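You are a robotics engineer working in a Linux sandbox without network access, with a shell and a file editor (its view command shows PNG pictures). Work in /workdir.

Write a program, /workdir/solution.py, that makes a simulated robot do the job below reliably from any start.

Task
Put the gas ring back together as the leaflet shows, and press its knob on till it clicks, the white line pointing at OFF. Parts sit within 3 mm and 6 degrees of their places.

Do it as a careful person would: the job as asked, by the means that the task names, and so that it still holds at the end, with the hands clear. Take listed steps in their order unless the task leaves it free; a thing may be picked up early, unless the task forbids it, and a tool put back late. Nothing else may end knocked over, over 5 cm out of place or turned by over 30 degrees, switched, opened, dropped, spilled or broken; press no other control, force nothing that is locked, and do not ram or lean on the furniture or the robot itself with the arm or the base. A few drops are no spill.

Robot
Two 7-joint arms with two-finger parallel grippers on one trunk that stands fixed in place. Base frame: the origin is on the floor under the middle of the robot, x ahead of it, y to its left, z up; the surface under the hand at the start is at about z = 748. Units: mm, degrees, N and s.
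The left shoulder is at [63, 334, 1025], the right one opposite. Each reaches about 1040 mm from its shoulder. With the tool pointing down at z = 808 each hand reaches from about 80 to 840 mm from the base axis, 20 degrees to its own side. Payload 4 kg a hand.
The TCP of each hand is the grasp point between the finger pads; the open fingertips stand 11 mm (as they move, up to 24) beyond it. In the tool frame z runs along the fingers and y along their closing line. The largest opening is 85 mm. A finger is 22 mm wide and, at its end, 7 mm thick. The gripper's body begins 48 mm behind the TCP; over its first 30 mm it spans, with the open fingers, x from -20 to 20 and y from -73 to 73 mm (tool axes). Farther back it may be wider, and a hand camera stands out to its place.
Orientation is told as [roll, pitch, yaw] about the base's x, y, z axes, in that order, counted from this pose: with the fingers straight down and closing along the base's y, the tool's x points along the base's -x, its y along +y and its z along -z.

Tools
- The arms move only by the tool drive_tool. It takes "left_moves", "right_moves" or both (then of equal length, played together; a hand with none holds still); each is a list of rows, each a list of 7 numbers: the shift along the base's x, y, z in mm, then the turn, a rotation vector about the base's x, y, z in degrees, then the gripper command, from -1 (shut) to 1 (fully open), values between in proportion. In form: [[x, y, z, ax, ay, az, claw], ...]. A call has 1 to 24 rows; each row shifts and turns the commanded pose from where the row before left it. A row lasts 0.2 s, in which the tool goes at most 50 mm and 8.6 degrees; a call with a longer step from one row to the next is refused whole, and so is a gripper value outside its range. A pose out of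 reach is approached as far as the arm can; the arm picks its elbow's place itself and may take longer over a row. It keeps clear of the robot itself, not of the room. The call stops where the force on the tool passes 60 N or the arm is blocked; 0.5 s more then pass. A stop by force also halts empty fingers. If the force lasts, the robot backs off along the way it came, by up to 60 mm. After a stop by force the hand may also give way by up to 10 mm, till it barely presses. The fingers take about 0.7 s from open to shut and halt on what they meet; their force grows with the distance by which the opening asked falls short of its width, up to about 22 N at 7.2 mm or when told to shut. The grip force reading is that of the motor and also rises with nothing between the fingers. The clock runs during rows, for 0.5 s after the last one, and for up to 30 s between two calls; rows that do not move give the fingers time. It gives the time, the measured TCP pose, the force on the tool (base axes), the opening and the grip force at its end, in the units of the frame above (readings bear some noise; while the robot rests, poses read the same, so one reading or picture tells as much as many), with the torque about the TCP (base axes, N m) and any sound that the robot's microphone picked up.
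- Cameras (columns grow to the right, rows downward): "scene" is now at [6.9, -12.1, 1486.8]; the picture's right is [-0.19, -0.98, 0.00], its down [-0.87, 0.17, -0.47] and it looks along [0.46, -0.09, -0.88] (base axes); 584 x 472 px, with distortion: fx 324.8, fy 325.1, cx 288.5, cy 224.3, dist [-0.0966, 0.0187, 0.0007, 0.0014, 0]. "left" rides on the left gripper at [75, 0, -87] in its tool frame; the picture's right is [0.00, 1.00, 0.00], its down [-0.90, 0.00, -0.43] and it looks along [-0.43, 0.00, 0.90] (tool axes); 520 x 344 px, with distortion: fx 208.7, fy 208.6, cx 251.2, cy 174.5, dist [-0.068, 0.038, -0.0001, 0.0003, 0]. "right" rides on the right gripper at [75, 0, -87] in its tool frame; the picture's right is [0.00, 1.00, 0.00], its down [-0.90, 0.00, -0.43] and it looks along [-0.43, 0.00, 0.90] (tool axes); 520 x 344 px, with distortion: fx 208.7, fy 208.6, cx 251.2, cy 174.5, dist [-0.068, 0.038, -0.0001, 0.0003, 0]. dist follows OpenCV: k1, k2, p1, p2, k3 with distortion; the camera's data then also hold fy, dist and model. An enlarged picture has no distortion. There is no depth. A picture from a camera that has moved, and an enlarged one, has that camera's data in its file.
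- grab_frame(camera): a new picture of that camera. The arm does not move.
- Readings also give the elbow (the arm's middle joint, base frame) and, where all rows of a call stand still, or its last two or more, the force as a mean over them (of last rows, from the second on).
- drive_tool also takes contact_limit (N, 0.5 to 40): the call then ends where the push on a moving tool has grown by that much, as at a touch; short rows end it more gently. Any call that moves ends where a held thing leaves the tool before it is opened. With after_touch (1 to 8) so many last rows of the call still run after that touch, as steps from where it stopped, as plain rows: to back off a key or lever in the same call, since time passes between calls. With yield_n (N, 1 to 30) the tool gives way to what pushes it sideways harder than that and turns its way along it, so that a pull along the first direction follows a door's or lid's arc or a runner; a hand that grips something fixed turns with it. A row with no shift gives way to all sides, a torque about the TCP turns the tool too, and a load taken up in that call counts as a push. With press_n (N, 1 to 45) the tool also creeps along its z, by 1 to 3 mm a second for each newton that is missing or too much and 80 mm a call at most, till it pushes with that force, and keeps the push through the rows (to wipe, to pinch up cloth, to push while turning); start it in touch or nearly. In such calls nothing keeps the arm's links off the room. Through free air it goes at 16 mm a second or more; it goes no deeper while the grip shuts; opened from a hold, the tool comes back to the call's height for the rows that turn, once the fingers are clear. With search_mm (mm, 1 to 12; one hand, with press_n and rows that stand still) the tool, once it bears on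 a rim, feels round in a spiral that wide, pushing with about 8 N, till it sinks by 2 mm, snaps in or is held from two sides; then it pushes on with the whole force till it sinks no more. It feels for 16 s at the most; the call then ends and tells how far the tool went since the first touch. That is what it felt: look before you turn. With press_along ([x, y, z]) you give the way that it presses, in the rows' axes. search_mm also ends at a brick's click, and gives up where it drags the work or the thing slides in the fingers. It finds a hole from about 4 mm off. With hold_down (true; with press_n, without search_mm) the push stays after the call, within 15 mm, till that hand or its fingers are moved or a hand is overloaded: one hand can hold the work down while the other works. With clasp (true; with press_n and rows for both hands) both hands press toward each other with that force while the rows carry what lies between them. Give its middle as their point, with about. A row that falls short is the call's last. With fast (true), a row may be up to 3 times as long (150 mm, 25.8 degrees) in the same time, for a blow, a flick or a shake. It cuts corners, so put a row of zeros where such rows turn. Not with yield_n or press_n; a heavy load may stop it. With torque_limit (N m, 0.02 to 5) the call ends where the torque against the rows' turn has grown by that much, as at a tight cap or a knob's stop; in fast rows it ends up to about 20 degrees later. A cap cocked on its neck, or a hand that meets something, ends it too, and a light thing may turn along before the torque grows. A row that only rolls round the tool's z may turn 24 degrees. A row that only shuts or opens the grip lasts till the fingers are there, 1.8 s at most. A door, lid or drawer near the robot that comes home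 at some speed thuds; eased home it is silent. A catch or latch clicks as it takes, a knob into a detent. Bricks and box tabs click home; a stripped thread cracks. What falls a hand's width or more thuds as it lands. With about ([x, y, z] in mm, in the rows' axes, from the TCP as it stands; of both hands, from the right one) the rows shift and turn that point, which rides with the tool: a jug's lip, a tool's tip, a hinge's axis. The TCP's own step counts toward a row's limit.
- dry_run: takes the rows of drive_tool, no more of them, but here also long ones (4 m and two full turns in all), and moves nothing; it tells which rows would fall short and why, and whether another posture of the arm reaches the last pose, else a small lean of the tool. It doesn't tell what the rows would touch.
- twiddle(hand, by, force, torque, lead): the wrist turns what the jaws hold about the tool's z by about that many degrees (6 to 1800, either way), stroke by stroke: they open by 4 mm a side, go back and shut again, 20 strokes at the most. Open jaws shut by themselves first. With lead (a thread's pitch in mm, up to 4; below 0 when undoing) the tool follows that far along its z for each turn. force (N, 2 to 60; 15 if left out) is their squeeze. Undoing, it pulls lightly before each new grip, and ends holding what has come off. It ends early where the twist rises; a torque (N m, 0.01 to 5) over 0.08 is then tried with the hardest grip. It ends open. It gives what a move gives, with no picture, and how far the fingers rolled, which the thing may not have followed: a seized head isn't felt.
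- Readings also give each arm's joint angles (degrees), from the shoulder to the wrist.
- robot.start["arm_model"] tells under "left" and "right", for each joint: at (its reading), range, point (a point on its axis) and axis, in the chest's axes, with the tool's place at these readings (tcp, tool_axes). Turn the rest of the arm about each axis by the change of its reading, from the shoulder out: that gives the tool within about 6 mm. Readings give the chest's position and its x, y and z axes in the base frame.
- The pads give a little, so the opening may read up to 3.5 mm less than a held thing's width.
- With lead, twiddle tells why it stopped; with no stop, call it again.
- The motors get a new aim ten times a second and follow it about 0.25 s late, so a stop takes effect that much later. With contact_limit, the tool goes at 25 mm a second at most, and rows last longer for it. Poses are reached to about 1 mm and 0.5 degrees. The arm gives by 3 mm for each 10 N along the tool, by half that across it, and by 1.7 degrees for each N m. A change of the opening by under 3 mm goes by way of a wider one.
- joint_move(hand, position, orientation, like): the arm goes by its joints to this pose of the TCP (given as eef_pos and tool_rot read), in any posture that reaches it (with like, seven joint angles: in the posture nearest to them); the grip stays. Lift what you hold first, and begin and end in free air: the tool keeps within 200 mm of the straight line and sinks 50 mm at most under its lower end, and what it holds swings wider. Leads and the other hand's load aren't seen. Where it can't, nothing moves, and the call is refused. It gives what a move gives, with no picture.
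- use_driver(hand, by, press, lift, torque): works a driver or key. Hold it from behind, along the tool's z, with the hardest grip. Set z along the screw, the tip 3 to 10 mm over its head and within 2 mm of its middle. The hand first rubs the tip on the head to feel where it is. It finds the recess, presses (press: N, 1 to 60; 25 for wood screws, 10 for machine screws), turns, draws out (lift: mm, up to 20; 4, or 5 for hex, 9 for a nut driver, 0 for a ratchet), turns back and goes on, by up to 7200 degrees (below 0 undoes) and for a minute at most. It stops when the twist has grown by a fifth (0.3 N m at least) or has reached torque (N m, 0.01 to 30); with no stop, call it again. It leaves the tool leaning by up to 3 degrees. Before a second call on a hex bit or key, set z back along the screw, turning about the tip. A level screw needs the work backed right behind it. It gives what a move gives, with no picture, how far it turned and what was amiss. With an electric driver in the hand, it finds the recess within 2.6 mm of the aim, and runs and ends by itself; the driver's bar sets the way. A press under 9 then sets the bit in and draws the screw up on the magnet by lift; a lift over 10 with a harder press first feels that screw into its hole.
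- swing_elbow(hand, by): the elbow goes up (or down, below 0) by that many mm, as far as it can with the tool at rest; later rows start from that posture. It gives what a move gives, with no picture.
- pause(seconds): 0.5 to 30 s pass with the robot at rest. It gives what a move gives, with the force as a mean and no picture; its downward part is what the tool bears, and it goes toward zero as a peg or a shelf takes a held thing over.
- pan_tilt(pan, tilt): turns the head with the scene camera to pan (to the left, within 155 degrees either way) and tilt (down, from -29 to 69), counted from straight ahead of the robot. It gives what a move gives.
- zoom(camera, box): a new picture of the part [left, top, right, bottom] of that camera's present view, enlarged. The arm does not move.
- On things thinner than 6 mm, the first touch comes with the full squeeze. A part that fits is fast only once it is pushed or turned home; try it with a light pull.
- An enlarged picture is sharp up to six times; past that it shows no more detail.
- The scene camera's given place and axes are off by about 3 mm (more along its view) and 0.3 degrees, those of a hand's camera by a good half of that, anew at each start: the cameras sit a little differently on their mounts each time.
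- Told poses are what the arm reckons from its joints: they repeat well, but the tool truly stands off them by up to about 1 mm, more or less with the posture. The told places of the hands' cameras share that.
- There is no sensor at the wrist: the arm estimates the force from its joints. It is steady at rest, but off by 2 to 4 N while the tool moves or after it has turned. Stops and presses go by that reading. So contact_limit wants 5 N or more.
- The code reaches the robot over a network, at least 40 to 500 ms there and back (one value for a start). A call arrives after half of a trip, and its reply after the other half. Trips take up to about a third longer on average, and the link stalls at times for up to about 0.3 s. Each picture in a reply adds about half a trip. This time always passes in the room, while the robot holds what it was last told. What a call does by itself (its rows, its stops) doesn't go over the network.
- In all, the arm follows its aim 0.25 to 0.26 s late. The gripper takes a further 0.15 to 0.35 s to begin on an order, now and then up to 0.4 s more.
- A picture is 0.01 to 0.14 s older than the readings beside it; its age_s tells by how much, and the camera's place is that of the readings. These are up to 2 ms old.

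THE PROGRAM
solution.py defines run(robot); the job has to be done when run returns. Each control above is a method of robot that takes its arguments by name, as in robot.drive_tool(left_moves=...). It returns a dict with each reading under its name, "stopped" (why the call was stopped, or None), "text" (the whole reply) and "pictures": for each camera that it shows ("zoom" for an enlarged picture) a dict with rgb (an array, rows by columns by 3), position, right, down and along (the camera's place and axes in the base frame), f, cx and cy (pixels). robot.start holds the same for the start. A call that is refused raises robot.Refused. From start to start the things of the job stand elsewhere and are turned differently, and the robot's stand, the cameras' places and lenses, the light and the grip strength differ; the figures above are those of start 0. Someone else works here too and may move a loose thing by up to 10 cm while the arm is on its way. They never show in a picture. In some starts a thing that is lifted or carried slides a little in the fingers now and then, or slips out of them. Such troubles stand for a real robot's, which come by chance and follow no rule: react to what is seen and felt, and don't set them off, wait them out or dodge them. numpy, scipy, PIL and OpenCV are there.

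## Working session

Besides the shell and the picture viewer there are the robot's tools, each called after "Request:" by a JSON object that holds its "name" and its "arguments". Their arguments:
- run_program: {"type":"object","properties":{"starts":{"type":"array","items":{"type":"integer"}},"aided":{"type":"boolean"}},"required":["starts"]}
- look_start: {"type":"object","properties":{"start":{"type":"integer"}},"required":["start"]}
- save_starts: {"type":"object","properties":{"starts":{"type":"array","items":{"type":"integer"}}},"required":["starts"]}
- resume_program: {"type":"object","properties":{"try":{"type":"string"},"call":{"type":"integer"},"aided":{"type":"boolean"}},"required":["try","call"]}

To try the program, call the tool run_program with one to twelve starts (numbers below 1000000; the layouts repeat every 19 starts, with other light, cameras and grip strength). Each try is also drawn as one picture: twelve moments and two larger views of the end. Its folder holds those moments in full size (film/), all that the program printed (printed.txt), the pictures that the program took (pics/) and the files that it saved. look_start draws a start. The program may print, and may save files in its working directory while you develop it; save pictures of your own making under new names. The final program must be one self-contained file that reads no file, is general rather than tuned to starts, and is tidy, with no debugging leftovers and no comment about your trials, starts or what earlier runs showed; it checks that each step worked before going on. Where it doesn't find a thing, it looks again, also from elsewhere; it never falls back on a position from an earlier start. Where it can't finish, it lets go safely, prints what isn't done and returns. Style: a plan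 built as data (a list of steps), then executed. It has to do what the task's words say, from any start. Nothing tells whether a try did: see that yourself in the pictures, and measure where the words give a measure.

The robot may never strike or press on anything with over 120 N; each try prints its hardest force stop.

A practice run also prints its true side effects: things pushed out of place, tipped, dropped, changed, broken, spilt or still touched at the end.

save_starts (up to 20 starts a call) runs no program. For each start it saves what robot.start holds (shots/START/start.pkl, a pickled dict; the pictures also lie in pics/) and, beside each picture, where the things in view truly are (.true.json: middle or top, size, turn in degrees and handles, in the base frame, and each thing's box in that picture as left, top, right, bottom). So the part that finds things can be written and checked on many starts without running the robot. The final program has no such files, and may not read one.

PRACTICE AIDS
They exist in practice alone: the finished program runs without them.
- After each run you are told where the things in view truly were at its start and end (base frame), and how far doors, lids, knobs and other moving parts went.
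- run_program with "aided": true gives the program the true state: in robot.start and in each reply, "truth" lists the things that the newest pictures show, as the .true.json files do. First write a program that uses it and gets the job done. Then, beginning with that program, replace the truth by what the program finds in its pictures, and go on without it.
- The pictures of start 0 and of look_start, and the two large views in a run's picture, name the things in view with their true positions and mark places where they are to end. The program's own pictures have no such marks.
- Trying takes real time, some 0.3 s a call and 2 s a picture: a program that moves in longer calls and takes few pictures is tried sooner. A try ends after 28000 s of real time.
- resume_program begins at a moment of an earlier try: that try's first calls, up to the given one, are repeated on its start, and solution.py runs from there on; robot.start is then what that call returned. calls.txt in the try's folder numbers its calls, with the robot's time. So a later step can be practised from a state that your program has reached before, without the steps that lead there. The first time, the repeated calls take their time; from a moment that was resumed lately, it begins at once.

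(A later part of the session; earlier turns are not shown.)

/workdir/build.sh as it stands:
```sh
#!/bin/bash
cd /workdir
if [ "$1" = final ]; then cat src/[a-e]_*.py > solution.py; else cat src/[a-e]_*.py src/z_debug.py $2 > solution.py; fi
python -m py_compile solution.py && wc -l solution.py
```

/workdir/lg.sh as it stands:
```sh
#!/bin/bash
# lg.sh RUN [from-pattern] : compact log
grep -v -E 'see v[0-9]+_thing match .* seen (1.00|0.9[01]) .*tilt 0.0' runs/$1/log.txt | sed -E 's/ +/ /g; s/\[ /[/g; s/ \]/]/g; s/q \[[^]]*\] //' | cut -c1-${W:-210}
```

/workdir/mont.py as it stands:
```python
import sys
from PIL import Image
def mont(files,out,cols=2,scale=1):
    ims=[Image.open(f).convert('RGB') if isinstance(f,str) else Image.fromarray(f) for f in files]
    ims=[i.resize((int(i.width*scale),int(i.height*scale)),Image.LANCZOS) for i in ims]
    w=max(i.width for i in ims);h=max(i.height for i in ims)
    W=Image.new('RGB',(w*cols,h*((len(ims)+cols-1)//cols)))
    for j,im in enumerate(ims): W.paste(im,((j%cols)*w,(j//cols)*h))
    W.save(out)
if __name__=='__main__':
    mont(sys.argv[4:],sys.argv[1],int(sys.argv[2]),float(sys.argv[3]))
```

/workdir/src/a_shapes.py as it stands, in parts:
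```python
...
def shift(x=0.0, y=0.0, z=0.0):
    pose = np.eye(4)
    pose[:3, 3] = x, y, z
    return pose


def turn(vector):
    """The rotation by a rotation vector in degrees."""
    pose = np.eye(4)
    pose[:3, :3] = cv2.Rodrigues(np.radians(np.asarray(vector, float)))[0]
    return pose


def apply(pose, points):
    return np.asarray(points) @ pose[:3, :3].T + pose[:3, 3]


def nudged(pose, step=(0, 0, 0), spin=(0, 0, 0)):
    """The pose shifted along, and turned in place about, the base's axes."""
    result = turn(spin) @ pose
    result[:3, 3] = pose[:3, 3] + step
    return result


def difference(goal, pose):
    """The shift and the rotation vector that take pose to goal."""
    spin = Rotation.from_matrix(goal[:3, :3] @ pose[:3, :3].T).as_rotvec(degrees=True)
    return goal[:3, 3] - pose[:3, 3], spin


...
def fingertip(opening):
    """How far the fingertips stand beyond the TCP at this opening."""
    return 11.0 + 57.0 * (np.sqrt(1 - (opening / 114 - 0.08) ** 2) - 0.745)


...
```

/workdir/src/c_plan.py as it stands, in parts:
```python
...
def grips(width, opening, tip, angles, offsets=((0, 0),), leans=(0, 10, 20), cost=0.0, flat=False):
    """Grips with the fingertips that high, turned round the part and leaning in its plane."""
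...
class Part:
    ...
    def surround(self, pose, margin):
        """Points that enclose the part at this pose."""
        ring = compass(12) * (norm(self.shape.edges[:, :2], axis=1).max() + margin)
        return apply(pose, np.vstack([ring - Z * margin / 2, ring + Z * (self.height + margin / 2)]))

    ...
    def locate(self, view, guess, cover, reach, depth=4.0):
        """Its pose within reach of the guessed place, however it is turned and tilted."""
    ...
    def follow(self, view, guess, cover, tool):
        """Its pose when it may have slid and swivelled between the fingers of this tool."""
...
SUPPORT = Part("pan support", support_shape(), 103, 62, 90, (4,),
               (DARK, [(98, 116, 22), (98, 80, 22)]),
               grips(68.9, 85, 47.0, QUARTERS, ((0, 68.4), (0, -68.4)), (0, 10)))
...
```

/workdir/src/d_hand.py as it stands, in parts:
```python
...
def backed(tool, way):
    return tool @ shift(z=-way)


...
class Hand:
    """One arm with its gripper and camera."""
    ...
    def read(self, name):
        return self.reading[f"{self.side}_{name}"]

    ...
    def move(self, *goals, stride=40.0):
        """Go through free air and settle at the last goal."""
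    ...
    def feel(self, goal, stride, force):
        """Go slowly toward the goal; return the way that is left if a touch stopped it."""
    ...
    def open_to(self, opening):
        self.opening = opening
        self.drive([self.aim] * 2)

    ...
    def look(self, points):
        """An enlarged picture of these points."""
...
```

```bash
cd /workdir && for r in runs/01[0-3]_start*; do echo -n "$(basename $r): "; W=220 ./lg.sh $(basename $r) | sed -n '/MOVE pan support/,/MOVE trivet/p' | grep -E 'w 69\.|w 68\.[0-9] |SETBACK|follow_pan' | sed -E 's/.*SETBACK.*/SLIP/; s/.*F \[[^,]*, [^,]*, ([^]]*)\] w ([0-9.]+).*/F\1/; s/.*follow_pan.*tilt ([0-9.]+) d.*/t\1/' | head -14 | tr '\n' ' '; echo; done
```

```text
010_start0: [183.9] MOVE pan support left gripcost 0.0 w 68.9 pick [340.52 213.15 823.71] 105 [-0. -0.] strain 0.6 crowd 0.0 place 47 [0. -0.] strain 1.0 crowd 2.5 cpu 0.2 t0.2 F0.1 F-7.0 F-5.7 t3.9 F-6.5 t0.5 F-6.0 t0.1 F-3.2 t0.2 t0.2 
010_start10: [166.5] MOVE pan support left gripcost 0.0 w 68.9 pick [505.53 313.41 824.2] -136 [-0. -0.] strain 0.8 crowd 0.0 place -136 [-0. 0.] strain 0.9 crowd 2.5 cpu 0.1 t0.3 F0.0 F-7.4 F-6.9 t0.5 F-6.0 t0.0 F-1.0 t0.3 t0.2 
010_start11: [214.2] MOVE pan support left gripcost 0.0 w 68.9 pick [503.96 214.46 824.51] 133 [-0. -0.] strain 0.8 crowd 0.0 place 133 [-1. 0.] strain 1.0 crowd 2.4 cpu 0.1 t0.3 F-2.7 F-9.5 F-7.5 t1.7 F-4.2 t1.0 F-4.6 t1.0 F-4.4 t1.0 F-4.8 t0.6 
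010_start12: [431.4] MOVE pan support left gripcost 0.0 w 68.9 pick [400.42 410.22 823.84] -137 [-0. -0.] strain 0.6 crowd 0.0 place -135 [0. 1.] strain 0.8 crowd 2.5 cpu 0.1 t0.1 F-0.4 F-3.5 F-5.3 t0.8 F-3.5 t0.7 F-4.1 t0.2 t0.1 
010_start13: [196.1] MOVE pan support left gripcost 0.0 w 68.9 pick [529.05 477.61 823.78] -118 [0. -0.] strain 0.8 crowd 0.0 place -139 [-0. 0.] strain 0.8 crowd 2.5 cpu 0.1 t0.2 F1.8 F-6.1 F-5.4 t1.7 F-4.8 t0.2 F-4.6 t0.1 F-5.4 t0.1 F-5.4 t0.1 
010_start3: [277.8] MOVE pan support left gripcost 0.0 w 68.9 pick [534.71 379.72 824.3] -136 [0. -0.] strain 0.8 crowd 0.0 place -136 [-0. -0.] strain 0.9 crowd 2.6 cpu 0.1 t0.2 F1.9 F-2.8 F-5.7 t0.4 F-4.5 t0.4 F-4.8 t0.4 F-3.9 t0.1 t0.1 
010_start4: [159.5] MOVE pan support left gripcost 0.0 w 68.9 pick [556.08 257.83 822.8] 127 [-5. 1.] strain 0.9 crowd 0.0 place 132 [-0. -0.] strain 1.0 crowd 2.5 cpu 0.1 t4.9 F4.4 F-6.3 F-5.4 t1.1 F-3.6 t0.9 F-5.1 t0.5 F-3.4 t0.2 t0.1 
010_start5: [328.6] MOVE pan support left gripcost 0.0 w 68.9 pick [482.09 428.44 823.98] -135 [-0. -0.] strain 0.7 crowd 0.0 place -135 [0. -0.] strain 0.8 crowd 2.5 cpu 0.1 t0.2 F-0.3 F-5.2 F-6.0 t0.1 F-5.6 t0.4 F-6.0 t0.4 F-1.8 t0.0 t0.2 
010_start6: [264.2] MOVE pan support left gripcost 0.0 w 68.9 pick [501.01 411.62 827.69] 142 [-6. -1.] strain 0.8 crowd 0.0 place 135 [0. -0.] strain 0.8 crowd 2.4 cpu 0.1 [269.0] MOVE pan support left gripcost 0.0 w 68.9 pick [508.76 419.28 821.41] 142 [-5. -1.] strain 0.8 crowd 0.0 place 135 [0. -0.] strain 0.8 crowd 2.4 cpu 0.1 t5.0 F-1.5 F-7.2 F-7.0 t1.9 F-6.9 t0.2 F-3.2 t0.4 t0.1 
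010_start7: [182.0] MOVE pan support left gripcost 0.0 w 68.9 pick [604. 308.24 824.] -135 [0. 0.] strain 0.9 crowd 0.0 place -135 [-0. -0.] strain 1.1 crowd 2.6 cpu 0.1 t0.1 F-0.5 F-6.9 F-5.4 t0.4 F-4.0 t0.4 F-5.6 t0.4 F-5.6 t0.4 F-5.8 t0.4 
010_start8: [263.6] MOVE pan support left gripcost 0.0 w 68.9 pick [608.28 348.62 823.7] -135 [-0. -0.] strain 0.9 crowd 0.0 place -135 [-0. -0.] strain 1.0 crowd 2.5 cpu 0.1 t0.1 F-0.6 F-7.0 F-7.2 t0.1 F-4.9 t0.1 F-4.9 t0.3 F-6.2 t0.2 F-3.4 t0.1 
010_start9: [233.6] MOVE pan support left gripcost 0.0 w 68.9 pick [599.97 472.98 823.87] -166 [-0. -0.] strain 0.9 crowd 0.0 place -134 [-0. -0.] strain 1.0 crowd 2.5 cpu 0.1 t0.2 F1.1 F-7.1 F-6.3 t1.1 F-4.7 t0.4 F-1.8 t0.2 t0.1 SLIP SLIP SLIP 
011_start14: [218.2] MOVE pan support left gripcost 0.0 w 68.9 pick [433.2 392.07 814.11] -122 [-5. -1.] strain 0.6 crowd 0.0 place -134 [-0. -0.] strain 0.9 crowd 2.6 cpu 0.1 t5.2 F0.8 F-4.6 F-5.2 t0.4 F-3.5 t0.7 F-3.5 t0.3 F-3.3 t0.3 t0.2 
011_start9: [240.2] MOVE pan support left gripcost 0.0 w 68.9 pick [599.26 472.39 823.92] -166 [-0. -0.] strain 0.9 crowd 0.0 place -134 [-0. -0.] strain 1.0 crowd 2.5 cpu 0.1 t0.1 F0.2 F-5.3 F-4.1 t1.2 F-2.5 t0.4 F-3.5 t0.4 F-4.0 t0.4 F-1.6 t0.2 
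012_start1: [156.1] MOVE pan support left gripcost 0.0 w 68.9 pick [505.78 204.73 824.41] -136 [-0. -0.] strain 0.8 crowd 0.0 place -136 [0. -0.] strain 1.1 crowd 2.5 cpu 0.2 t0.3 F0.6 F-4.7 F-4.1 t0.8 F-4.2 t0.5 F-2.3 t0.3 F-4.8 t0.2 t0.3 
012_start12: [251.9] MOVE pan support left gripcost 0.0 w 68.9 pick [400.05 410.17 824.38] -137 [-0. -0.] strain 0.6 crowd 0.0 place -135 [0. -0.] strain 0.7 crowd 2.5 cpu 0.1 t0.1 F0.1 F-5.2 F-5.1 t0.6 F-4.7 t0.7 F-4.3 t0.7 F-2.6 t0.1 t0.1 
012_start15: [188.6] MOVE pan support left gripcost 0.0 w 68.9 pick [449.63 114.65 824.4] 134 [0. 0.] strain 0.8 crowd 0.0 place 134 [-1. 0.] strain 1.0 crowd 2.5 cpu 0.1 t0.1 F0.1 F-4.9 F-6.1 t1.0 F-6.3 t1.0 F-1.3 t0.5 t0.1 
012_start16: [160.3] MOVE pan support left gripcost 0.0 w 68.9 pick [539.9 321.13 822.52] 151 [-5. -2.] strain 0.8 crowd 0.0 place 133 [-0. 0.] strain 1.0 crowd 2.6 cpu 0.1 t4.9 F6.6 F-5.9 F-5.4 t0.6 F-5.1 t0.6 F-4.8 t0.7 F-4.0 t0.6 F-2.4 t0.2 
012_start17: [282.7] MOVE pan support left gripcost 0.0 w 68.9 pick [550.46 376.29 824.36] -134 [0. -0.] strain 0.8 crowd 0.0 place -134 [-0. -0.] strain 0.9 crowd 2.5 cpu 0.1 t0.2 F0.4 F-6.7 SLIP [304.1] MOVE pan support left gripcost 0.0 w 68.9 pick [555.26 276.3 823.85] 136 [0. -0.] strain 0.8 crowd 0.0 place 84 [0. 0.] strain 0.9 crowd 2.6 cpu 0.1 t0.2 F-0.1 F-4.9 F-4.8 t3.5 F-5.9 t1.2 F-5.9 
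012_start18: [172.1] MOVE pan support left gripcost 0.0 w 68.9 pick [516.42 392.34 824.47] -126 [-0. 0.] strain 0.8 crowd 0.0 place -134 [-0. 0.] strain 0.9 crowd 2.5 cpu 0.1 t0.3 F-1.1 F-5.0 SLIP SLIP [194.7] see v092_locate_knob match 0.87 seen 1.00 [383.41 363.06 761.23] yaw 68.8 tilt 0.3 d [-0.05 2.26 0.77] [0.37 -0.19 0.07] SLIP [194.7] see v106_locate_knob match 0.87 seen 1.00 [382.79 360.14 761.9] yaw 68.8 tilt 0.5 d [-1.12 -3.46 1.67] [-0.21 0.09 0.03] [194.7] MOVE pan support left gripcost 0.0 w 68.9 pick [609.49 151.05 890.32] 136 [-0. 0.] strain 1.0 crowd 0.1 place 177 [-0. -0.] strain 0.9 crowd 2.6 cpu 0.1 t0.2 F-1.2 F-5.7 F-5.5 
012_start2: [178.4] MOVE pan support left gripcost 0.0 w 68.9 pick [506.9 412.17 824.53] -145 [0. 0.] strain 0.8 crowd 0.0 place -134 [-1. 0.] strain 0.9 crowd 2.5 cpu 0.1 t0.1 F0.2 F-5.4 F-4.4 t1.4 F-4.7 t0.5 F-3.6 t0.4 F-3.3 t0.1 
012_start3: [232.2] MOVE pan support left gripcost 0.0 w 68.9 pick [533.76 282.41 824.3] 134 [0. -0.] strain 0.8 crowd 0.0 place 134 [-0. -0.] strain 0.9 crowd 2.5 cpu 0.1 t0.1 F2.1 F-6.6 F-4.1 t0.9 F-4.3 t0.6 F-6.3 t0.5 F-3.0 t0.2 t0.1 
012_start4: [176.3] MOVE pan support left gripcost 0.0 w 68.9 pick [556.06 257.72 822.59] 127 [-5. 1.] strain 0.9 crowd 0.0 place 132 [-0. -0.] strain 1.0 crowd 2.5 cpu 0.1 t4.8 F2.4 F-5.2 F-4.3 t0.6 F-3.6 t0.7 F-5.6 t0.6 F-2.8 t0.2 t0.1 
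012_start5: [208.5] MOVE pan support left gripcost 0.0 w 68.9 pick [482.39 428.5 824.03] -135 [-0. -0.] strain 0.7 crowd 0.0 place -135 [-0. -0.] strain 0.8 crowd 2.6 cpu 0.1 t0.2 F-0.1 F-6.7 F-6.9 t0.6 F-5.3 t0.3 F-5.9 t0.5 F-3.6 t0.1 F-3.0 t0.3 
012_start6: [275.5] MOVE pan support left gripcost 0.0 w 68.9 pick [491.81 509.77 813.98] -128 [-6. -1.] strain 0.8 crowd 0.0 place -135 [0. -0.] strain 0.8 crowd 2.6 cpu 0.1 t5.0 F-0.6 F-7.5 F-5.0 t2.3 F-4.3 t0.5 F-6.2 t0.5 F-5.8 t0.5 F-2.4 t0.1 
012_start8: [179.3] MOVE pan support left gripcost 0.0 w 68.9 pick [607.48 348.51 824.37] -135 [-0. -0.] strain 0.9 crowd 0.0 place -135 [-0. -0.] strain 1.0 crowd 2.5 cpu 0.1 t0.1 F-0.9 F-7.9 F-6.4 t0.7 F-5.9 t0.1 F-2.7 t0.2 t0.0 
013_start17: [213.9] MOVE pan support left gripcost 0.0 w 68.9 pick [550.63 375.42 824.34] -134 [0. -0.] strain 0.8 crowd 0.0 place -134 [-0. 0.] strain 0.9 crowd 2.4 cpu 0.1 t0.1 F2.5 F-7.0 SLIP [234.4] MOVE pan support left gripcost 0.0 w 68.9 pick [651.91 372.62 824.67] 136 [0. -0.] strain 1.0 crowd 0.0 place -134 [0. -0.] strain 0.9 crowd 2.4 cpu 0.1 t0.1 F0.1 F-5.6 SLIP [267.8] MOVE pan support left gripcost 0.0 w 68.9 pick [512.09 296.16 820.8] -111 [-22. -13.] strain 0.7 crowd 0.0 place -134 [0. -0.] strain 0.9 crowd 2.4 cpu 0.1 t26.2 F0.3 SLIP 
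013_start18: [211.5] MOVE pan support left gripcost 0.0 w 68.9 pick [516.43 392.36 824.37] -126 [-0. 0.] strain 0.8 crowd 0.0 place -134 [-1. 0.] strain 0.9 crowd 2.5 cpu 0.1 t0.3 F-0.5 F-4.4 F-5.7 t1.1 F-4.7 t0.7 F-2.1 t0.2 t0.2 
013_start19: [187.4] MOVE pan support left gripcost 0.0 w 68.9 pick [343.73 214.46 824.25] 105 [0. -0.] strain 0.6 crowd 0.0 place 136 [0. -0.] strain 1.0 crowd 2.5 cpu 0.3 t0.2 F0.0 F-6.0 F-5.1 t0.5 F-5.2 t0.5 F-4.9 t0.2 F-5.1 t0.2 F-2.3 t0.2 
013_start20: [153.1] MOVE pan support left gripcost 0.0 w 68.9 pick [503.76 206.82 824.32] -136 [-0. 0.] strain 0.8 crowd 0.0 place -136 [0. 0.] strain 1.1 crowd 2.6 cpu 0.1 t0.1 F-0.1 F-4.1 F-4.5 t0.3 F-5.1 t0.2 F-4.3 t0.6 F-5.3 t0.3 t0.1 
013_start21: [230.1] MOVE pan support left gripcost 0.0 w 68.9 pick [503.13 407.8 824.17] -145 [-0. -0.] strain 0.8 crowd 0.0 place 136 [-1. 0.] strain 1.0 crowd 2.4 cpu 0.1 t0.1 F-0.7 F-6.4 F-5.4 t1.1 F-5.0 t1.0 F-2.7 t0.4 F-3.7 t0.2 
013_start22: [170.2] MOVE pan support left gripcost 0.0 w 68.9 pick [534.83 377.49 824.17] -136 [-0. -0.] strain 0.8 crowd 0.0 place -136 [-0. -0.] strain 0.9 crowd 2.5 cpu 0.2 t0.2 F0.3 F-3.9 F-2.4 t0.6 F-3.5 t0.4 F-3.0 t0.2 t0.1 
013_start25: [277.3] MOVE pan support left gripcost 0.0 w 68.9 pick [512.71 419.35 822.72] 142 [-5. -0.] strain 0.8 crowd 0.0 place 135 [0. -0.] strain 0.8 crowd 2.5 cpu 0.1 t4.8 F0.9 F-6.5 F-4.6 t1.4 F-5.9 t0.5 F-6.1 t0.1 F-3.9 t0.1 t0.2 
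013_start26: [199.0] MOVE pan support left gripcost 0.0 w 68.9 pick [605.73 305.26 824.95] -135 [0. 0.] strain 0.9 crowd 0.0 place -135 [-1. 0.] strain 1.1 crowd 2.6 cpu 0.1 t0.2 F0.4 F-3.8 F-3.4 t0.8 F-5.5 t0.3 F-1.8 t0.2 t0.2 
013_start29: [233.1] MOVE pan support left gripcost 0.0 w 68.9 pick [508.05 312.3 824.5] -136 [-0. 0.] strain 0.8 crowd 0.0 place -136 [-1. -0.] strain 0.9 crowd 2.6 cpu 0.1 t0.2 F1.0 F-5.6 F-6.2 t0.7 F-4.9 t0.7 F-1.7 t0.2 F-0.6 t0.1 
013_start30: [234.0] MOVE pan support left gripcost 0.0 w 68.9 pick [506.41 310.03 824.71] -137 [0. 0.] strain 0.8 crowd 0.0 place -137 [0. -0.] strain 0.9 crowd 2.5 cpu 0.2 t0.1 F0.3 SLIP SLIP [254.0] MOVE pan support left gripcost 0.0 w 68.9 pick [503.34 213.96 824.39] 133 [0. -0.] strain 0.8 crowd 0.0 place 134 [0. -0.] strain 1.0 crowd 2.6 cpu 0.1 t0.1 F0.9 F-5.9 F-4.3 t2.2 F-3.6 t0.2 F-3.4 
013_start31: [224.5] MOVE pan support left gripcost 0.0 w 68.9 pick [394.95 406.63 824.27] -137 [-0. 0.] strain 0.6 crowd 0.0 place 135 [0. -0.] strain 0.8 crowd 2.5 cpu 0.1 t0.1 F0.3 F-5.4 F-5.2 t0.5 F-4.8 t0.1 F-5.0 t0.9 F-2.3 t0.3 F-2.1 t0.3 
013_start32: [264.5] MOVE pan support left gripcost 0.0 w 68.9 pick [529.45 475.59 824.13] -118 [-0. 0.] strain 0.8 crowd 0.0 place -139 [-0. -0.] strain 0.8 crowd 2.6 cpu 0.1 t0.2 F-0.8 F-5.6 F-5.3 t0.7 F-5.1 t0.3 F-5.3 t0.4 F-4.9 t0.4 F-5.8 t0.4 
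```

```bash
cd /workdir && awk '$2>210 && $2<236' runs/013_start17/calls.txt | tr '\n' ';'; echo; W=200 ./lg.sh 013_start17 | sed -n '/MOVE pan support/,$p' | grep -v 'locate_\|thing' | sed -n '30,60p' | cut -c1-150; cat xlib.py | head -60; ls dev
```

```text
135 211.0 s drive_tool;136 212.5 s drive_tool;137 213.9 s drive_tool;138 214.3 s zoom;139 215.0 s zoom;140 215.7 s dry_run;141 220.0 s drive_tool;142 220.4 s zoom;143 222.3 s drive_tool;144 222.7 s zoom;145 225.7 s drive_tool;146 226.0 s zoom;147 228.4 s drive_tool;148 230.0 s drive_tool;149 231.0 s drive_tool;150 234.4 s drive_tool;151 235.8 s pan_tilt;
[344.1] SETBACK it slipped out of the fingers
[344.1] SETBACK it slipped out of the fingers
[351.0] l 13 at [378.68 580.49 1047.97] err [-1.32 0.49 -2.03] [0.17 0.26 0.4] F [-0.6, 0.5, -0.6] w 0.0 tw 1 elb 1432 
[351.0] MOVE pan support left gripcost 0.0 w 68.9 pick [634.65 316.59 830.96] 158 [-18. 1.] strain 1.0 crowd 0.0 place -134 [-0. -0.] strain 0.9 crowd
[379.8] l 14 at [634.38 335.29 885.57] err [-1.34 0.38 -2.51] [0.21 0.22 -0.11] F [-1.1, 1.0, -0.7] w 85.2 tw -32 elb 1287 
[382.3] l 3 at [634.51 324.47 856.54] err [-0.53 0.31 -2.3] [0.01 0.08 0.05] F [-0.6, -0.9, -0.3] w 85.2 tw -31 elb 1272 
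[382.3] misfit attempt carry_out pan support [170.05 -29.77 19.02 22.66]
[384.6] l 1 at [634.38 323.6 855.68] err [-0.45 0.1 -1.18] [0.08 0.11 0.] F [0.0, 0.6, 0.5] w 85.2 tw -31 elb 1272 
[386.9] l 7 {'contact_limit': 10} at [633.48 314.5 829.08] err [-0.41 0.08 -1.31] [0.08 0.11 -0.1] F [0.4, 0.8, -0.3] w 85.2 tw -30 elb 1262 
[386.9] see v146_follow_pan_support match 0.67 seen 0.78 [606.43 233.8 791.31] yaw -21.8 tilt 19.0 d [-0.26 0.08 0.07] [0.02 0.13 0.03]
[389.0] l 1 {'contact_limit': 10} at [633.78 315.09 829.04] err [0.1 0.6 -1.37] [0.08 0.11 0.] F [0.1, -0.2, -0.4] w 85.2 tw -30 elb 1262 
[391.1] l 1 at [633.68 314.59 829.34] err [-0. 0.1 -1.07] [0.08 0.11 0.] F [-0.2, -0.4, -0.3] w 68.8 tw -30 elb 1262 
[392.6] l 3 at [633.38 314.69 849.24] err [-0.3 0.2 -1.17] [0.49 0.06 -0.16] F [-1.1, 0.3, -5.5] w 69.1 tw -30 elb 1273 
[392.6] SETBACK it slipped out of the fingers
[399.0] l 14 at [379.88 581.79 1049.44] err [-0.12 1.79 -0.56] [-0.44 -0.09 0.] F [-0.2, 0.6, -0.6] w 0.0 tw -0 elb 1432 
[399.0] SETBACK it is not in sight
[399.0] SETBACK it is not in sight
[399.0] SETBACK it is not in sight
[399.0] see v321_inspect match 0.51 seen 1.00 [577.5 64.61 823.68] yaw 0.7 tilt 0.1 d [-4.92 -1.16 2.68] [0.06 0.04 -0.11]
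[399.0] see v322_inspect match 0.59 seen 0.86 [578.39 65.01 823.67] yaw 31.0 tilt 0.5 d [-0.99 0.13 -0.01] [0.17 0.4 0.02]
[399.0] misfit inspect finish drip dish [0.97 -0.01 0.43 0.]
[399.0] see v323_inspect match 0.52 seen 0.29 [577.52 64.03 831.88] yaw -89.4 tilt 0.1 d [-0.44 -0.24 -0.] [0. 0.13 0.02]
[399.0] misfit inspect finish burner head [0.57 -0. 0.13 0.14]
[399.0] see v324_inspect match 0.68 seen 0.14 [578.43 63.17 847.38] yaw 120.8 tilt 0.1 d [0.14 -0.35 0.] [0.05 0.07 0.]
[399.0] misfit inspect finish flame crown [1.18 0. 0.09 0.]
[399.0] see v325_inspect match 0.68 seen 1.00 [578.31 62.35 859.37] yaw -44.3 tilt 0.1 d [-0.56 -0.57 -0.] [0.03 -0.11 -0.]
[399.0] misfit inspect finish burner cap [1.15 -0. 0.12 0.]
import numpy as np, pickle, json
from scipy.spatial.transform import Rotation as Rot
R0=np.diag([-1.,1,-1])
def rz(d): return Rot.from_euler('z',d,degrees=True).as_matrix()
def ry(d): return Rot.from_euler('y',d,degrees=True).as_matrix()
def rx(d): return Rot.from_euler('x',d,degrees=True).as_matrix()
class X:
    def __init__(s,robot):
        s.r=robot; s.st=dict(robot.start); s.g={'left':1,'right':1}; s.log=[]
    def pose(s,h):
        return np.array(s.st[h+'_eef_pos']), Rot.from_euler('xyz',s.st[h+'_tool_rot'],degrees=True).as_matrix()@R0
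    def drive(s,h,rows,**k):
        r=s.r.drive_tool(**{h+'_moves':[[float(v) for v in x] for x in rows]},**k); s.st=r
        if r['stopped']: print('STOP',r['stopped'])
        return r
    def move(s,h,p,R,g=None,step=40,turn=0,**k):
        if g is not None: s.g[h]=g
        p0,Ra=s.pose(h)
        if turn:
            n=int(np.ceil(abs(turn)/8))
            while n>0:
                m=min(n,24); s.drive(h,[[0,0,0,0,0,np.sign(turn)*8,s.g[h]]]*m); n-=m
            p0,Ra=s.pose(h)
        d=np.array(p)-p0; w=Rot.from_matrix(R@Ra.T).as_rotvec(degrees=True)
        n=max(1,int(np.ceil(max(np.linalg.norm(d)/step,np.linalg.norm(w)/8))))
        left=n
        while left>0:
            m=min(left,24); r=s.drive(h,[[*(d/n),*(w/n),s.g[h]]]*m,**k); left-=m
            if r['stopped']: break
        p1,R1=s.pose(h)
        print(h,'t',r['t'],'err',np.round(p1-p,1),np.round(Rot.from_matrix(R1@R.T).as_rotvec(degrees=True),1),'q',r[h+'_joint angles'],'F',r[h+'_wrist_force'],'w',r[h+'_grip_width'])
        return r
    def zoom_at(s,cam,P,rad,tag=''):
        if cam=='scene':
            c=s.r.start['pictures']['scene']; C=c['position']; M=np.array([c['right'],c['down'],c['along']])
        else:
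            c=s.r.start['pictures'][cam] if cam in s.r.start['pictures'] else dict(f=208.7,cx=251,cy=174)
            p,R=s.pose(cam); C=p+R@[75,0,-87]; M=np.array([[0,1,0],[-.9027,0,-.4304],[-.4304,0,.9027]])@R.T
        q=M@(np.array(P)-C); u=c['cx']+c['f']*q[0]/q[2]; v=c['cy']+c['f']*q[1]/q[2]; h=c['f']*rad/q[2]
        W,H=(584,472) if cam=='scene' else (520,344)
        box=[int(max(0,u-h)),int(max(0,v-h)),int(min(W,u+h)),int(min(H,v+h))]
        r=s.r.zoom(camera=cam,box=box); z=r['pictures']['zoom']; z['tag']=tag; z['cam']=cam; z['box']=box; z['st']={k:v for k,v in s.st.items() if k not in('pictures','text')}
        s.log.append(z); return z
    def view(s,h,P,dist,yaw,elev,off=0):
        """camera looks at P from dist, elev = angle from vertical"""
        R=rz(yaw)@ry(-(elev-25.5))@R0
        al=R@[-.4304,0,.9027]; C=np.array(P)-dist*al
        return C-R@[75,0,-87],R
    def save(s,n='log.pkl'): pickle.dump(s.log,open(n,'wb'))
ed.py
load.py
m1.py
m2.py
m3.py
m4.py
m5.py
m6.py
meas.py
stats.py
t1.py
t10.py
t11.py
t12.py
t13.py
t14.py
t15.py
t16.py
t17.py
t18.py
t19.py
t2.py
t3.py
t4.py
t5.py
t6.py
t7.py
t8.py
t9.py
```

```bash
cd /workdir && python mont.py /tmp/m.png 2 0.9 runs/013_start17/dbg/v071_follow_pan_support.jpg $(ls runs/012_start17/dbg/*follow_pan_support.jpg | sed -n '3,4p') $(ls runs/013_start22/dbg/*follow_pan_support.jpg | sed -n '2p')
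```

```text
(no output)
```

View /tmp/m.png

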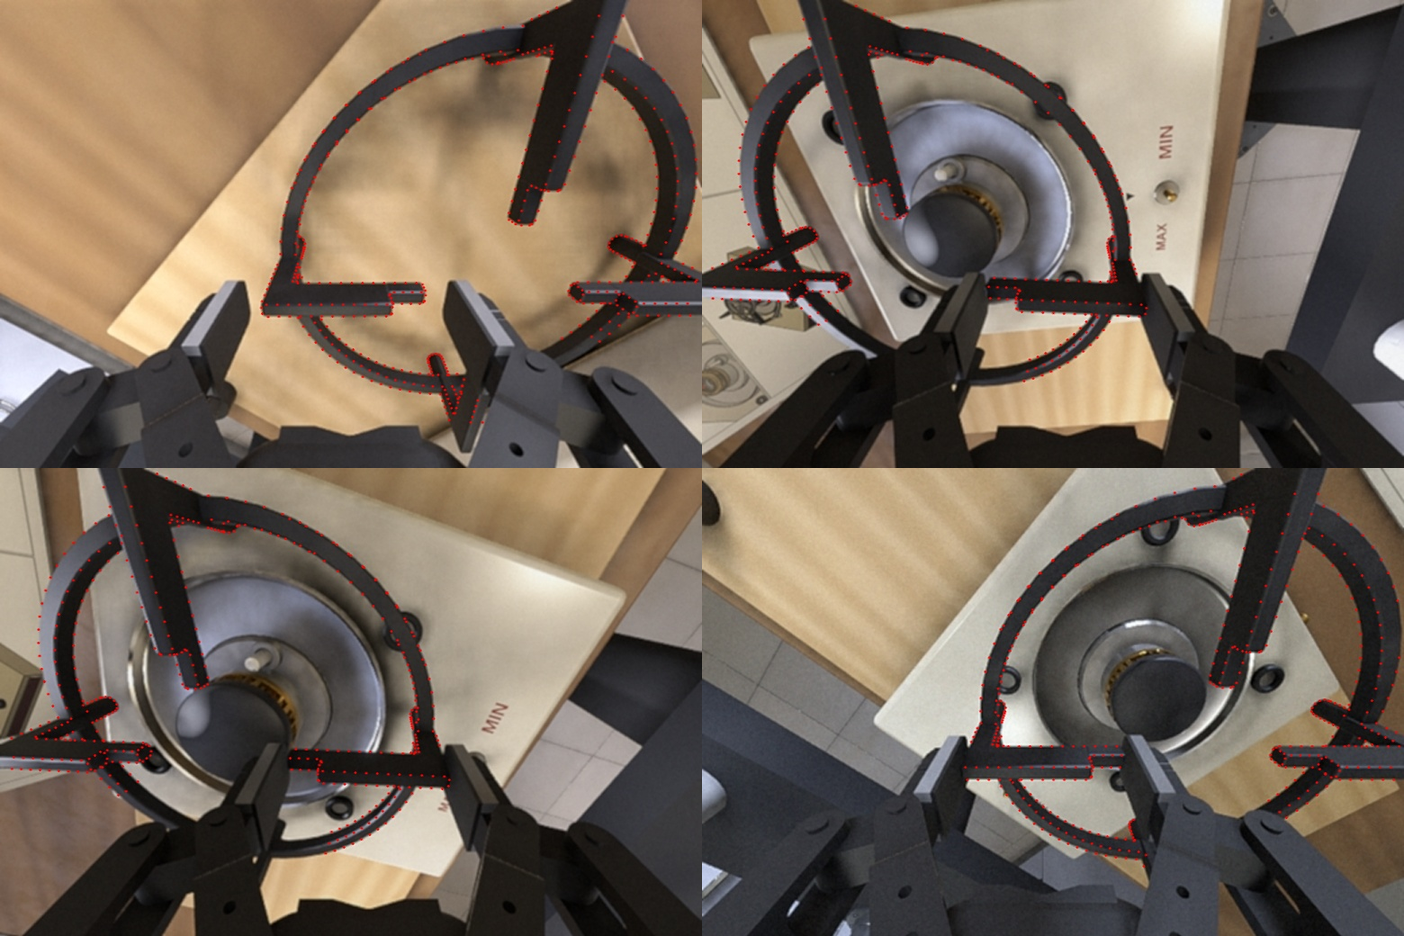

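```bash
cd /workdir && cat > dev/x1.py <<'EOF'

def run(robot):
    robot.start['pictures'] = {c: robot.grab_frame(camera=c)['pictures'][c] for c in ('left',)}
    robot.start.setdefault('chest position', [0, 0, 1025])
    if 'left_eef_pos' not in robot.start:
        robot.start.update({k: v for k, v in robot.pause(seconds=0.5).items() if k != 'pictures'})
    hand = Hand(robot, 'left')
    pose = shift(599.89, 326.58, 759) @ turn(Z * -44.2)
    def see(tag, guess):
        view, tool = hand.look(SUPPORT.surround(guess, 10))
        f = SUPPORT.follow(view, guess, None, tool)
        held = inv(tool) @ f.pose
        return held, f.match
    held0, m = see('open', pose)
    print('tip height', apply(inv(held0), Z * fingertip(68.9)))
    def report(tag):
        held, m = see(tag, hand.pose @ held0)
        print(f"{hand.reading['t']:.1f} {tag:12s} m {m:.2f} w {hand.read('grip_width')} gf {hand.read('grip_force')}", 'slide', *difference(held, held0), 'F', hand.read('wrist_force'))
    try:
        hand.open_to(0); report('closed')
        hand.move(nudged(hand.aim, 20 * Z), stride=7); report('up20')
        for k in range(3):
            hand.reading = robot.pause(seconds=2); report('pause')
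        hand.move(nudged(hand.aim, 30 * Z), stride=7); report('up30 s7')
        for s in (7, 14, 25):
            for d in (-25 * Z, 25 * Z, 80 * Y, -80 * Y):
                hand.move(nudged(hand.aim, d), stride=s); report(f'{d} s{s}')
    except Setback as e:
        print(e, hand.reading['text'])
EOF
./build.sh dev dev/x1.py
```

```text
1621 solution.py
```

Request:
{"name": "resume_program", "arguments": {"try": "013_start17", "call": 145}}

```text
start 17: the program ran to its end; ended at 232 s after 5 calls; force stops 0; side effects: none; picture: runs/014_start17/film.png
truly, at the start (base frame, mm): gas ring body middle [554.0, 66.0, 807.0], turned -89.0 degrees; drip dish middle [631.0, -168.0, 767.0], turned -89.0 degrees; burner head middle [585.0, -319.0, 770.0], turned 108.0 degrees; flame crown middle [505.0, -346.0, 756.0], turned -4.0 degrees; burner cap middle [421.0, 269.0, 766.0], turned 104.0 degrees; pan support middle [600.0, 326.0, 791.0], turned -89.0 degrees; coffee pot trivet middle [462.0, -209.0, 766.0], turned 114.0 degrees; gas knob middle [382.0, 350.0, 774.0], turned -81.0 degrees; beech pastry board middle [552.0, 66.0, 754.0], turned -89.0 degrees
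truly, at the end (base frame, mm): gas ring body middle [554.0, 66.0, 807.0], turned -89.0 degrees; drip dish middle [582.0, 67.0, 828.0], turned -59.0 degrees; burner head middle [582.0, 57.0, 840.0], turned -89.0 degrees; flame crown middle [582.0, 65.0, 853.0], turned 121.0 degrees; burner cap middle [583.0, 65.0, 862.0], turned 58.0 degrees; pan support middle [604.0, 322.0, 791.0], turned -89.0 degrees; coffee pot trivet middle [462.0, -209.0, 766.0], turned 114.0 degrees; gas knob middle [382.0, 350.0, 774.0], turned -81.0 degrees; beech pastry board middle [552.0, 66.0, 754.0], turned -89.0 degrees
tip height [-69.06  -0.01  46.85]
229.0 closed       m 0.72 w 68.8 gf 22.6 slide [0.06 0.75 0.07] [-0.12 -0.04 -0.01] F [-1.3, 1.2, 0.0]
it slipped out of the fingers t: 231.6
left_eef_pos: [553.3, 373.8, 847.6]
left_tool_rot: [0.1, 0.3, -134.2]
left_wrist_force: [-0.8, 0.1, -1.0]
left_torque: [-0.09, 0.06, 0.01]
left_grip_width: 9.3
left_grip_force: 1.3
left_joint angles: [-19.7, 39.7, -23.5, 92.5, 19.2, 51.5, -56.8]
left_elbow: [309.0, 425.9, 1350.0]
right_eef_pos: [379.3, -581.4, 1049.1]
right_tool_rot: [-0.1, 0.1, 141.8]
right_wrist_force: [-0.2, -1.2, -0.9]
right_torque: [0.12, 0.07, -0.11]
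right_grip_width: 71.3
right_grip_force: 0.0
right_joint angles: [-51.4, 14.8, -16.9, 89.5, 4.3, 76.3, -4.2]
right_elbow: [121.0, -416.0, 1432.0]
left joints allow a turn about the tool's z of: [270.0, -180.0]
chest position: [0.0, -0.1, 1024.9]
chest axes: [[1.0, 0.0, 0.0], [0.0, 1.0, 0.0], [0.0, 0.0, 1.0]]
head pan, tilt: [-0.1, 58.0]
stopped in row 3 (left hand): the held thing left the tool; the commanded pose is now the measured one
```

```bash
cd /workdir && cat > dev/x1.py <<'EOF'

def run(robot):
    robot.start['pictures'] = {c: robot.grab_frame(camera=c)['pictures'][c] for c in ('left',)}
    hand = Hand(robot, 'left')
    state = dict(pose=shift(599.89, 326.58, 759) @ turn(Z * -44.2))
    def see(guess):
        view, tool = hand.look(SUPPORT.surround(guess, 10))
        f = SUPPORT.follow(view, guess, None, tool)
        return inv(tool) @ f.pose, f.match
    def trial(name, grip, moves):
        print('---', name)
        hand.open_to(85)
        hand.move(nudged(hand.aim, 45 * Z))
        state['pose'] = SUPPORT.locate(hand.look(SUPPORT.surround(state['pose'], 22))[0], state['pose'], None, 14, 8).pose
        goal = min((state['pose'] @ turn(Z * a) @ grip.tool for a in (0, 90, 180, 270)), key=lambda g: norm(difference(g, hand.aim)[1]))
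        hand.opening = grip.opening
        hand.move(backed(goal, 45)); hand.move(goal, stride=6)
        held0, m = see(state['pose'])
        print('tip', apply(inv(held0), Z * fingertip(grip.width)))
        def report(tag):
            held, m = see(hand.pose @ held0)
            print(f"{hand.reading['t']:.1f} {tag:8s} m {m:.2f} w {hand.read('grip_width')} gf {hand.read('grip_force')}", 'grip pt', apply(inv(held), Z * fingertip(grip.width)), 'spin', difference(held, held0)[1], 'F', hand.read('wrist_force')[2])
        try:
            hand.open_to(0); report('closed')
            for d, s in moves:
                hand.move(nudged(hand.aim, d), stride=s); report(f'{d} s{s}')
            hand.feel(goal, 3, 8)
        except Setback as e:
            print(e, hand.reading['t'])
    slow = [(Z * 4, 2)] * 4 + [(Z * 20, 7), (Z * 30, 25), (Y * 80, 25), (Y * -80, 25), (Z * -40, 10)]
    trial('now', grips(68.9, 85, 47.0, [0], ((0, 68.4),), (0,))[0], slow)
    trial('deep', grips(68.9, 85, 38.0, [0], ((0, 68.4),), (0,))[0], slow)
    trial('across', grips(6.2, 30, 35.0, [0], ((49, 0),), (0,))[0], slow)
EOF
./build.sh dev dev/x1.py
```

```text
1625 solution.py
```

Request:
{"name": "resume_program", "arguments": {"try": "013_start17", "call": 145}}

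```text
start 17: the program ran to its end; ended at 321 s after 72 calls; force stops 0; side effects: ring support is still touched; picture: runs/015_start17/film.png
truly, at the start (base frame, mm): gas ring body middle [554.0, 66.0, 807.0], turned -89.0 degrees; drip dish middle [631.0, -168.0, 767.0], turned -89.0 degrees; burner head middle [585.0, -319.0, 770.0], turned 108.0 degrees; flame crown middle [505.0, -346.0, 756.0], turned -4.0 degrees; burner cap middle [421.0, 269.0, 766.0], turned 104.0 degrees; pan support middle [600.0, 326.0, 791.0], turned -89.0 degrees; coffee pot trivet middle [462.0, -209.0, 766.0], turned 114.0 degrees; gas knob middle [382.0, 350.0, 774.0], turned -81.0 degrees; beech pastry board middle [552.0, 66.0, 754.0], turned -89.0 degrees
truly, at the end (base frame, mm): gas ring body middle [554.0, 66.0, 807.0], turned -89.0 degrees; drip dish middle [582.0, 67.0, 828.0], turned -59.0 degrees; burner head middle [582.0, 57.0, 840.0], turned -89.0 degrees; flame crown middle [582.0, 65.0, 853.0], turned 121.0 degrees; burner cap middle [583.0, 65.0, 862.0], turned 58.0 degrees; pan support middle [600.0, 327.0, 791.0], turned -89.0 degrees; coffee pot trivet middle [462.0, -209.0, 766.0], turned 114.0 degrees; gas knob middle [382.0, 350.0, 774.0], turned -81.0 degrees; beech pastry board middle [552.0, 66.0, 754.0], turned -89.0 degrees; gas ring leaflet middle [877.0, 38.0, 881.0], turned -90.0 degrees
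0. 0. 4.] s2 m 0.70 w 68.8 gf 23.0 grip pt [67.61 -0.32 48.18] spin [-1.96 -0.01  0.05] F -5.9
243.6 [0. 0. 4.] s2 m 0.71 w 69.1 gf 22.9 grip pt [67.56 -0.36 48.73] spin [-2.86  0.    0.03] F -5.9
245.8 [0. 0. 4.] s2 m 0.71 w 69.1 gf 22.8 grip pt [67.54 -0.38 48.84] spin [-3.04 -0.02  0.02] F -6.3
it slipped out of the fingers 248.1
--- deep
tip [68.41 -0.06 37.78]
259.1 closed   m 0.68 w 68.8 gf 22.3 grip pt [67.85 -0.01 37.68] spin [0.27 0.02 0.  ] F -0.4
261.3 [0. 0. 4.] s2 m 0.69 w 68.8 gf 22.6 grip pt [67.83  0.01 37.51] spin [ 0.33  0.08 -0.02] F -4.7
264.3 [0. 0. 4.] s2 m 0.70 w 68.8 gf 22.3 grip pt [67.83 -0.   37.5 ] spin [ 0.35  0.09 -0.01] F -6.6
266.5 [0. 0. 4.] s2 m 0.71 w 68.8 gf 22.4 grip pt [67.82 -0.   37.48] spin [ 0.33  0.08 -0.01] F -7.2
268.9 [0. 0. 4.] s2 m 0.70 w 68.8 gf 22.5 grip pt [67.82  0.   37.47] spin [ 0.32  0.06 -0.01] F -7.6
271.1 [ 0.  0. 20.] s7 m 0.71 w 68.8 gf 22.0 grip pt [67.82 -0.01 37.49] spin [ 0.33  0.08 -0.  ] F -7.1
273.1 [ 0.  0. 30.] s25 m 0.70 w 68.8 gf 22.8 grip pt [67.8  -0.01 37.49] spin [0.34 0.09 0.  ] F -6.7
275.8 [ 0. 80.  0.] s25 m 0.70 w 68.8 gf 23.5 grip pt [67.79  0.07 37.62] spin [0.36 0.09 0.03] F -5.9
278.4 [ -0. -80.  -0.] s25 m 0.70 w 68.8 gf 22.3 grip pt [67.8   0.   37.51] spin [0.34 0.09 0.01] F -5.8
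281.3 [ -0.  -0. -40.] s10 m 0.70 w 68.8 gf 22.5 grip pt [67.8   0.01 37.52] spin [0.35 0.08 0.  ] F -6.1
--- across
tip [ -0.46 -49.36  34.73]
296.2 closed   m 0.64 w 6.8 gf 22.8 grip pt [ -1.08 -49.26  35.05] spin [0.03 0.05 0.07] F -0.3
298.5 [0. 0. 4.] s2 m 0.64 w 6.8 gf 23.1 grip pt [ -1.01 -49.14  35.09] spin [ 0.19 -0.67  0.27] F -5.6
300.7 [0. 0. 4.] s2 m 0.64 w 6.8 gf 22.5 grip pt [ -1.13 -48.67  35.32] spin [ 0.31 -2.77  0.27] F -6.2
303.0 [0. 0. 4.] s2 m 0.65 w 6.8 gf 23.1 grip pt [ -1.1  -48.45  35.37] spin [-0.01 -4.27  0.34] F -4.0
305.2 [0. 0. 4.] s2 m 0.65 w 6.8 gf 22.9 grip pt [ -1.04 -48.22  35.5 ] spin [ 0.21 -5.53  0.29] F -5.3
307.5 [ 0.  0. 20.] s7 m 0.70 w 6.8 gf 22.8 grip pt [ -0.88 -46.64  36.29] spin [  0.17 -13.37   0.35] F -4.6
309.5 [ 0.  0. 30.] s25 m 0.66 w 6.8 gf 23.3 grip pt [ -0.89 -44.78  37.18] spin [  0.   -26.73   0.32] F -5.6
312.1 [ 0. 80.  0.] s25 m 0.68 w 6.8 gf 22.9 grip pt [ -1.01 -44.61  37.14] spin [ -0.08 -27.8    0.23] F -5.1
314.8 [ -0. -80.  -0.] s25 m 0.65 w 6.8 gf 23.2 grip pt [ -0.86 -44.73  37.21] spin [  0.07 -27.12   0.25] F -2.3
317.7 [ -0.  -0. -40.] s10 m 0.65 w 6.8 gf 22.6 grip pt [ -1.04 -47.54  36.86] spin [-0.14 -8.91  0.33] F -3.1
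```

```bash
cd /workdir && python - <<'EOF'
s=open('dev/x1.py').read()
i=s.index("    slow = ")
s=s[:i]+'''    slow = [(Z * 20, 7), (Z * 30, 25), (Y * 80, 40), (Y * -80, 40), (Z * -40, 10)]
    for tip in (42.0, 43.0, 44.0, 45.0, 46.0):
        trial(tip, grips(68.9, 85, tip, [0], ((0, 68.4),), (0,))[0], slow)
'''
s=s.replace("""            hand.open_to(0); report('closed')
            for d, s in moves:
                hand.move(nudged(hand.aim, d), stride=s); report(f'{d} s{s}')""","""            hand.open_to(0)
            for k, (d, s) in enumerate(moves):
                hand.move(nudged(hand.aim, d), stride=s)
                if k in (0, 3): report(f'{k}')""")
open('dev/x1.py','w').write(s)
EOF
./build.sh dev dev/x1.py
```

```text
1625 solution.py
```

Request:
{"name": "resume_program", "arguments": {"try": "013_start17", "call": 145}}

```text
start 17: the program ran to its end; ended at 330 s after 75 calls; force stops 0; side effects: none; picture: runs/016_start17/film.png
truly, at the start (base frame, mm): gas ring body middle [554.0, 66.0, 807.0], turned -89.0 degrees; drip dish middle [631.0, -168.0, 767.0], turned -89.0 degrees; burner head middle [585.0, -319.0, 770.0], turned 108.0 degrees; flame crown middle [505.0, -346.0, 756.0], turned -4.0 degrees; burner cap middle [421.0, 269.0, 766.0], turned 104.0 degrees; pan support middle [600.0, 326.0, 791.0], turned -89.0 degrees; coffee pot trivet middle [462.0, -209.0, 766.0], turned 114.0 degrees; gas knob middle [382.0, 350.0, 774.0], turned -81.0 degrees; beech pastry board middle [552.0, 66.0, 754.0], turned -89.0 degrees
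truly, at the end (base frame, mm): gas ring body middle [554.0, 66.0, 807.0], turned -89.0 degrees; drip dish middle [582.0, 67.0, 828.0], turned -59.0 degrees; burner head middle [582.0, 57.0, 840.0], turned -89.0 degrees; flame crown middle [582.0, 65.0, 853.0], turned 121.0 degrees; burner cap middle [583.0, 65.0, 862.0], turned 58.0 degrees; pan support middle [601.0, 325.0, 791.0], turned -89.0 degrees; coffee pot trivet middle [462.0, -209.0, 766.0], turned 114.0 degrees; gas knob middle [382.0, 350.0, 774.0], turned -81.0 degrees; beech pastry board middle [552.0, 66.0, 754.0], turned -89.0 degrees; gas ring leaflet middle [877.0, 38.0, 881.0], turned -90.0 degrees
--- 42.0
tip [69.57  0.25 42.17]
238.2 0        m 0.70 w 68.8 gf 23.2 grip pt [67.78  0.28 42.15] spin [-0.08 -0.01  0.01] F -5.8
243.2 3        m 0.71 w 68.8 gf 22.7 grip pt [67.73  0.29 42.22] spin [-0.13 -0.    0.01] F -5.4
--- 43.0
tip [68.32  0.5  43.19]
259.6 0        m 0.71 w 68.8 gf 22.9 grip pt [67.71  0.53 43.4 ] spin [-0.77 -0.03  0.01] F -6.2
264.6 3        m 0.70 w 68.8 gf 23.0 grip pt [67.66  0.48 43.66] spin [-1.24 -0.03  0.  ] F -6.5
--- 44.0
tip [68.74 -0.29 44.45]
281.0 0        m 0.70 w 69.1 gf 22.9 grip pt [67.64 -0.22 44.59] spin [-1.17 -0.04  0.24] F -6.6
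286.0 3        m 0.71 w 69.1 gf 22.6 grip pt [67.61 -0.25 44.82] spin [-1.52 -0.02  0.26] F -6.6
--- 45.0
tip [68.27  0.94 45.02]
302.1 0        m 0.70 w 69.1 gf 23.0 grip pt [67.63  0.93 45.82] spin [-1.29  0.    0.15] F -6.5
307.2 3        m 0.72 w 69.1 gf 22.6 grip pt [67.6   0.88 46.26] spin [-1.95  0.01  0.15] F -6.3
--- 46.0
tip [68.31 -0.27 46.5 ]
323.4 0        m 0.71 w 69.1 gf 22.7 grip pt [67.58 -0.36 48.11] spin [-2.64 -0.02  0.05] F -6.2
328.4 3        m 0.22 w 69.1 gf 22.9 grip pt [72.18 -3.5  63.12] spin [-1.64 -8.71  2.26] F -7.1
it slipped out of the fingers 330.3
```

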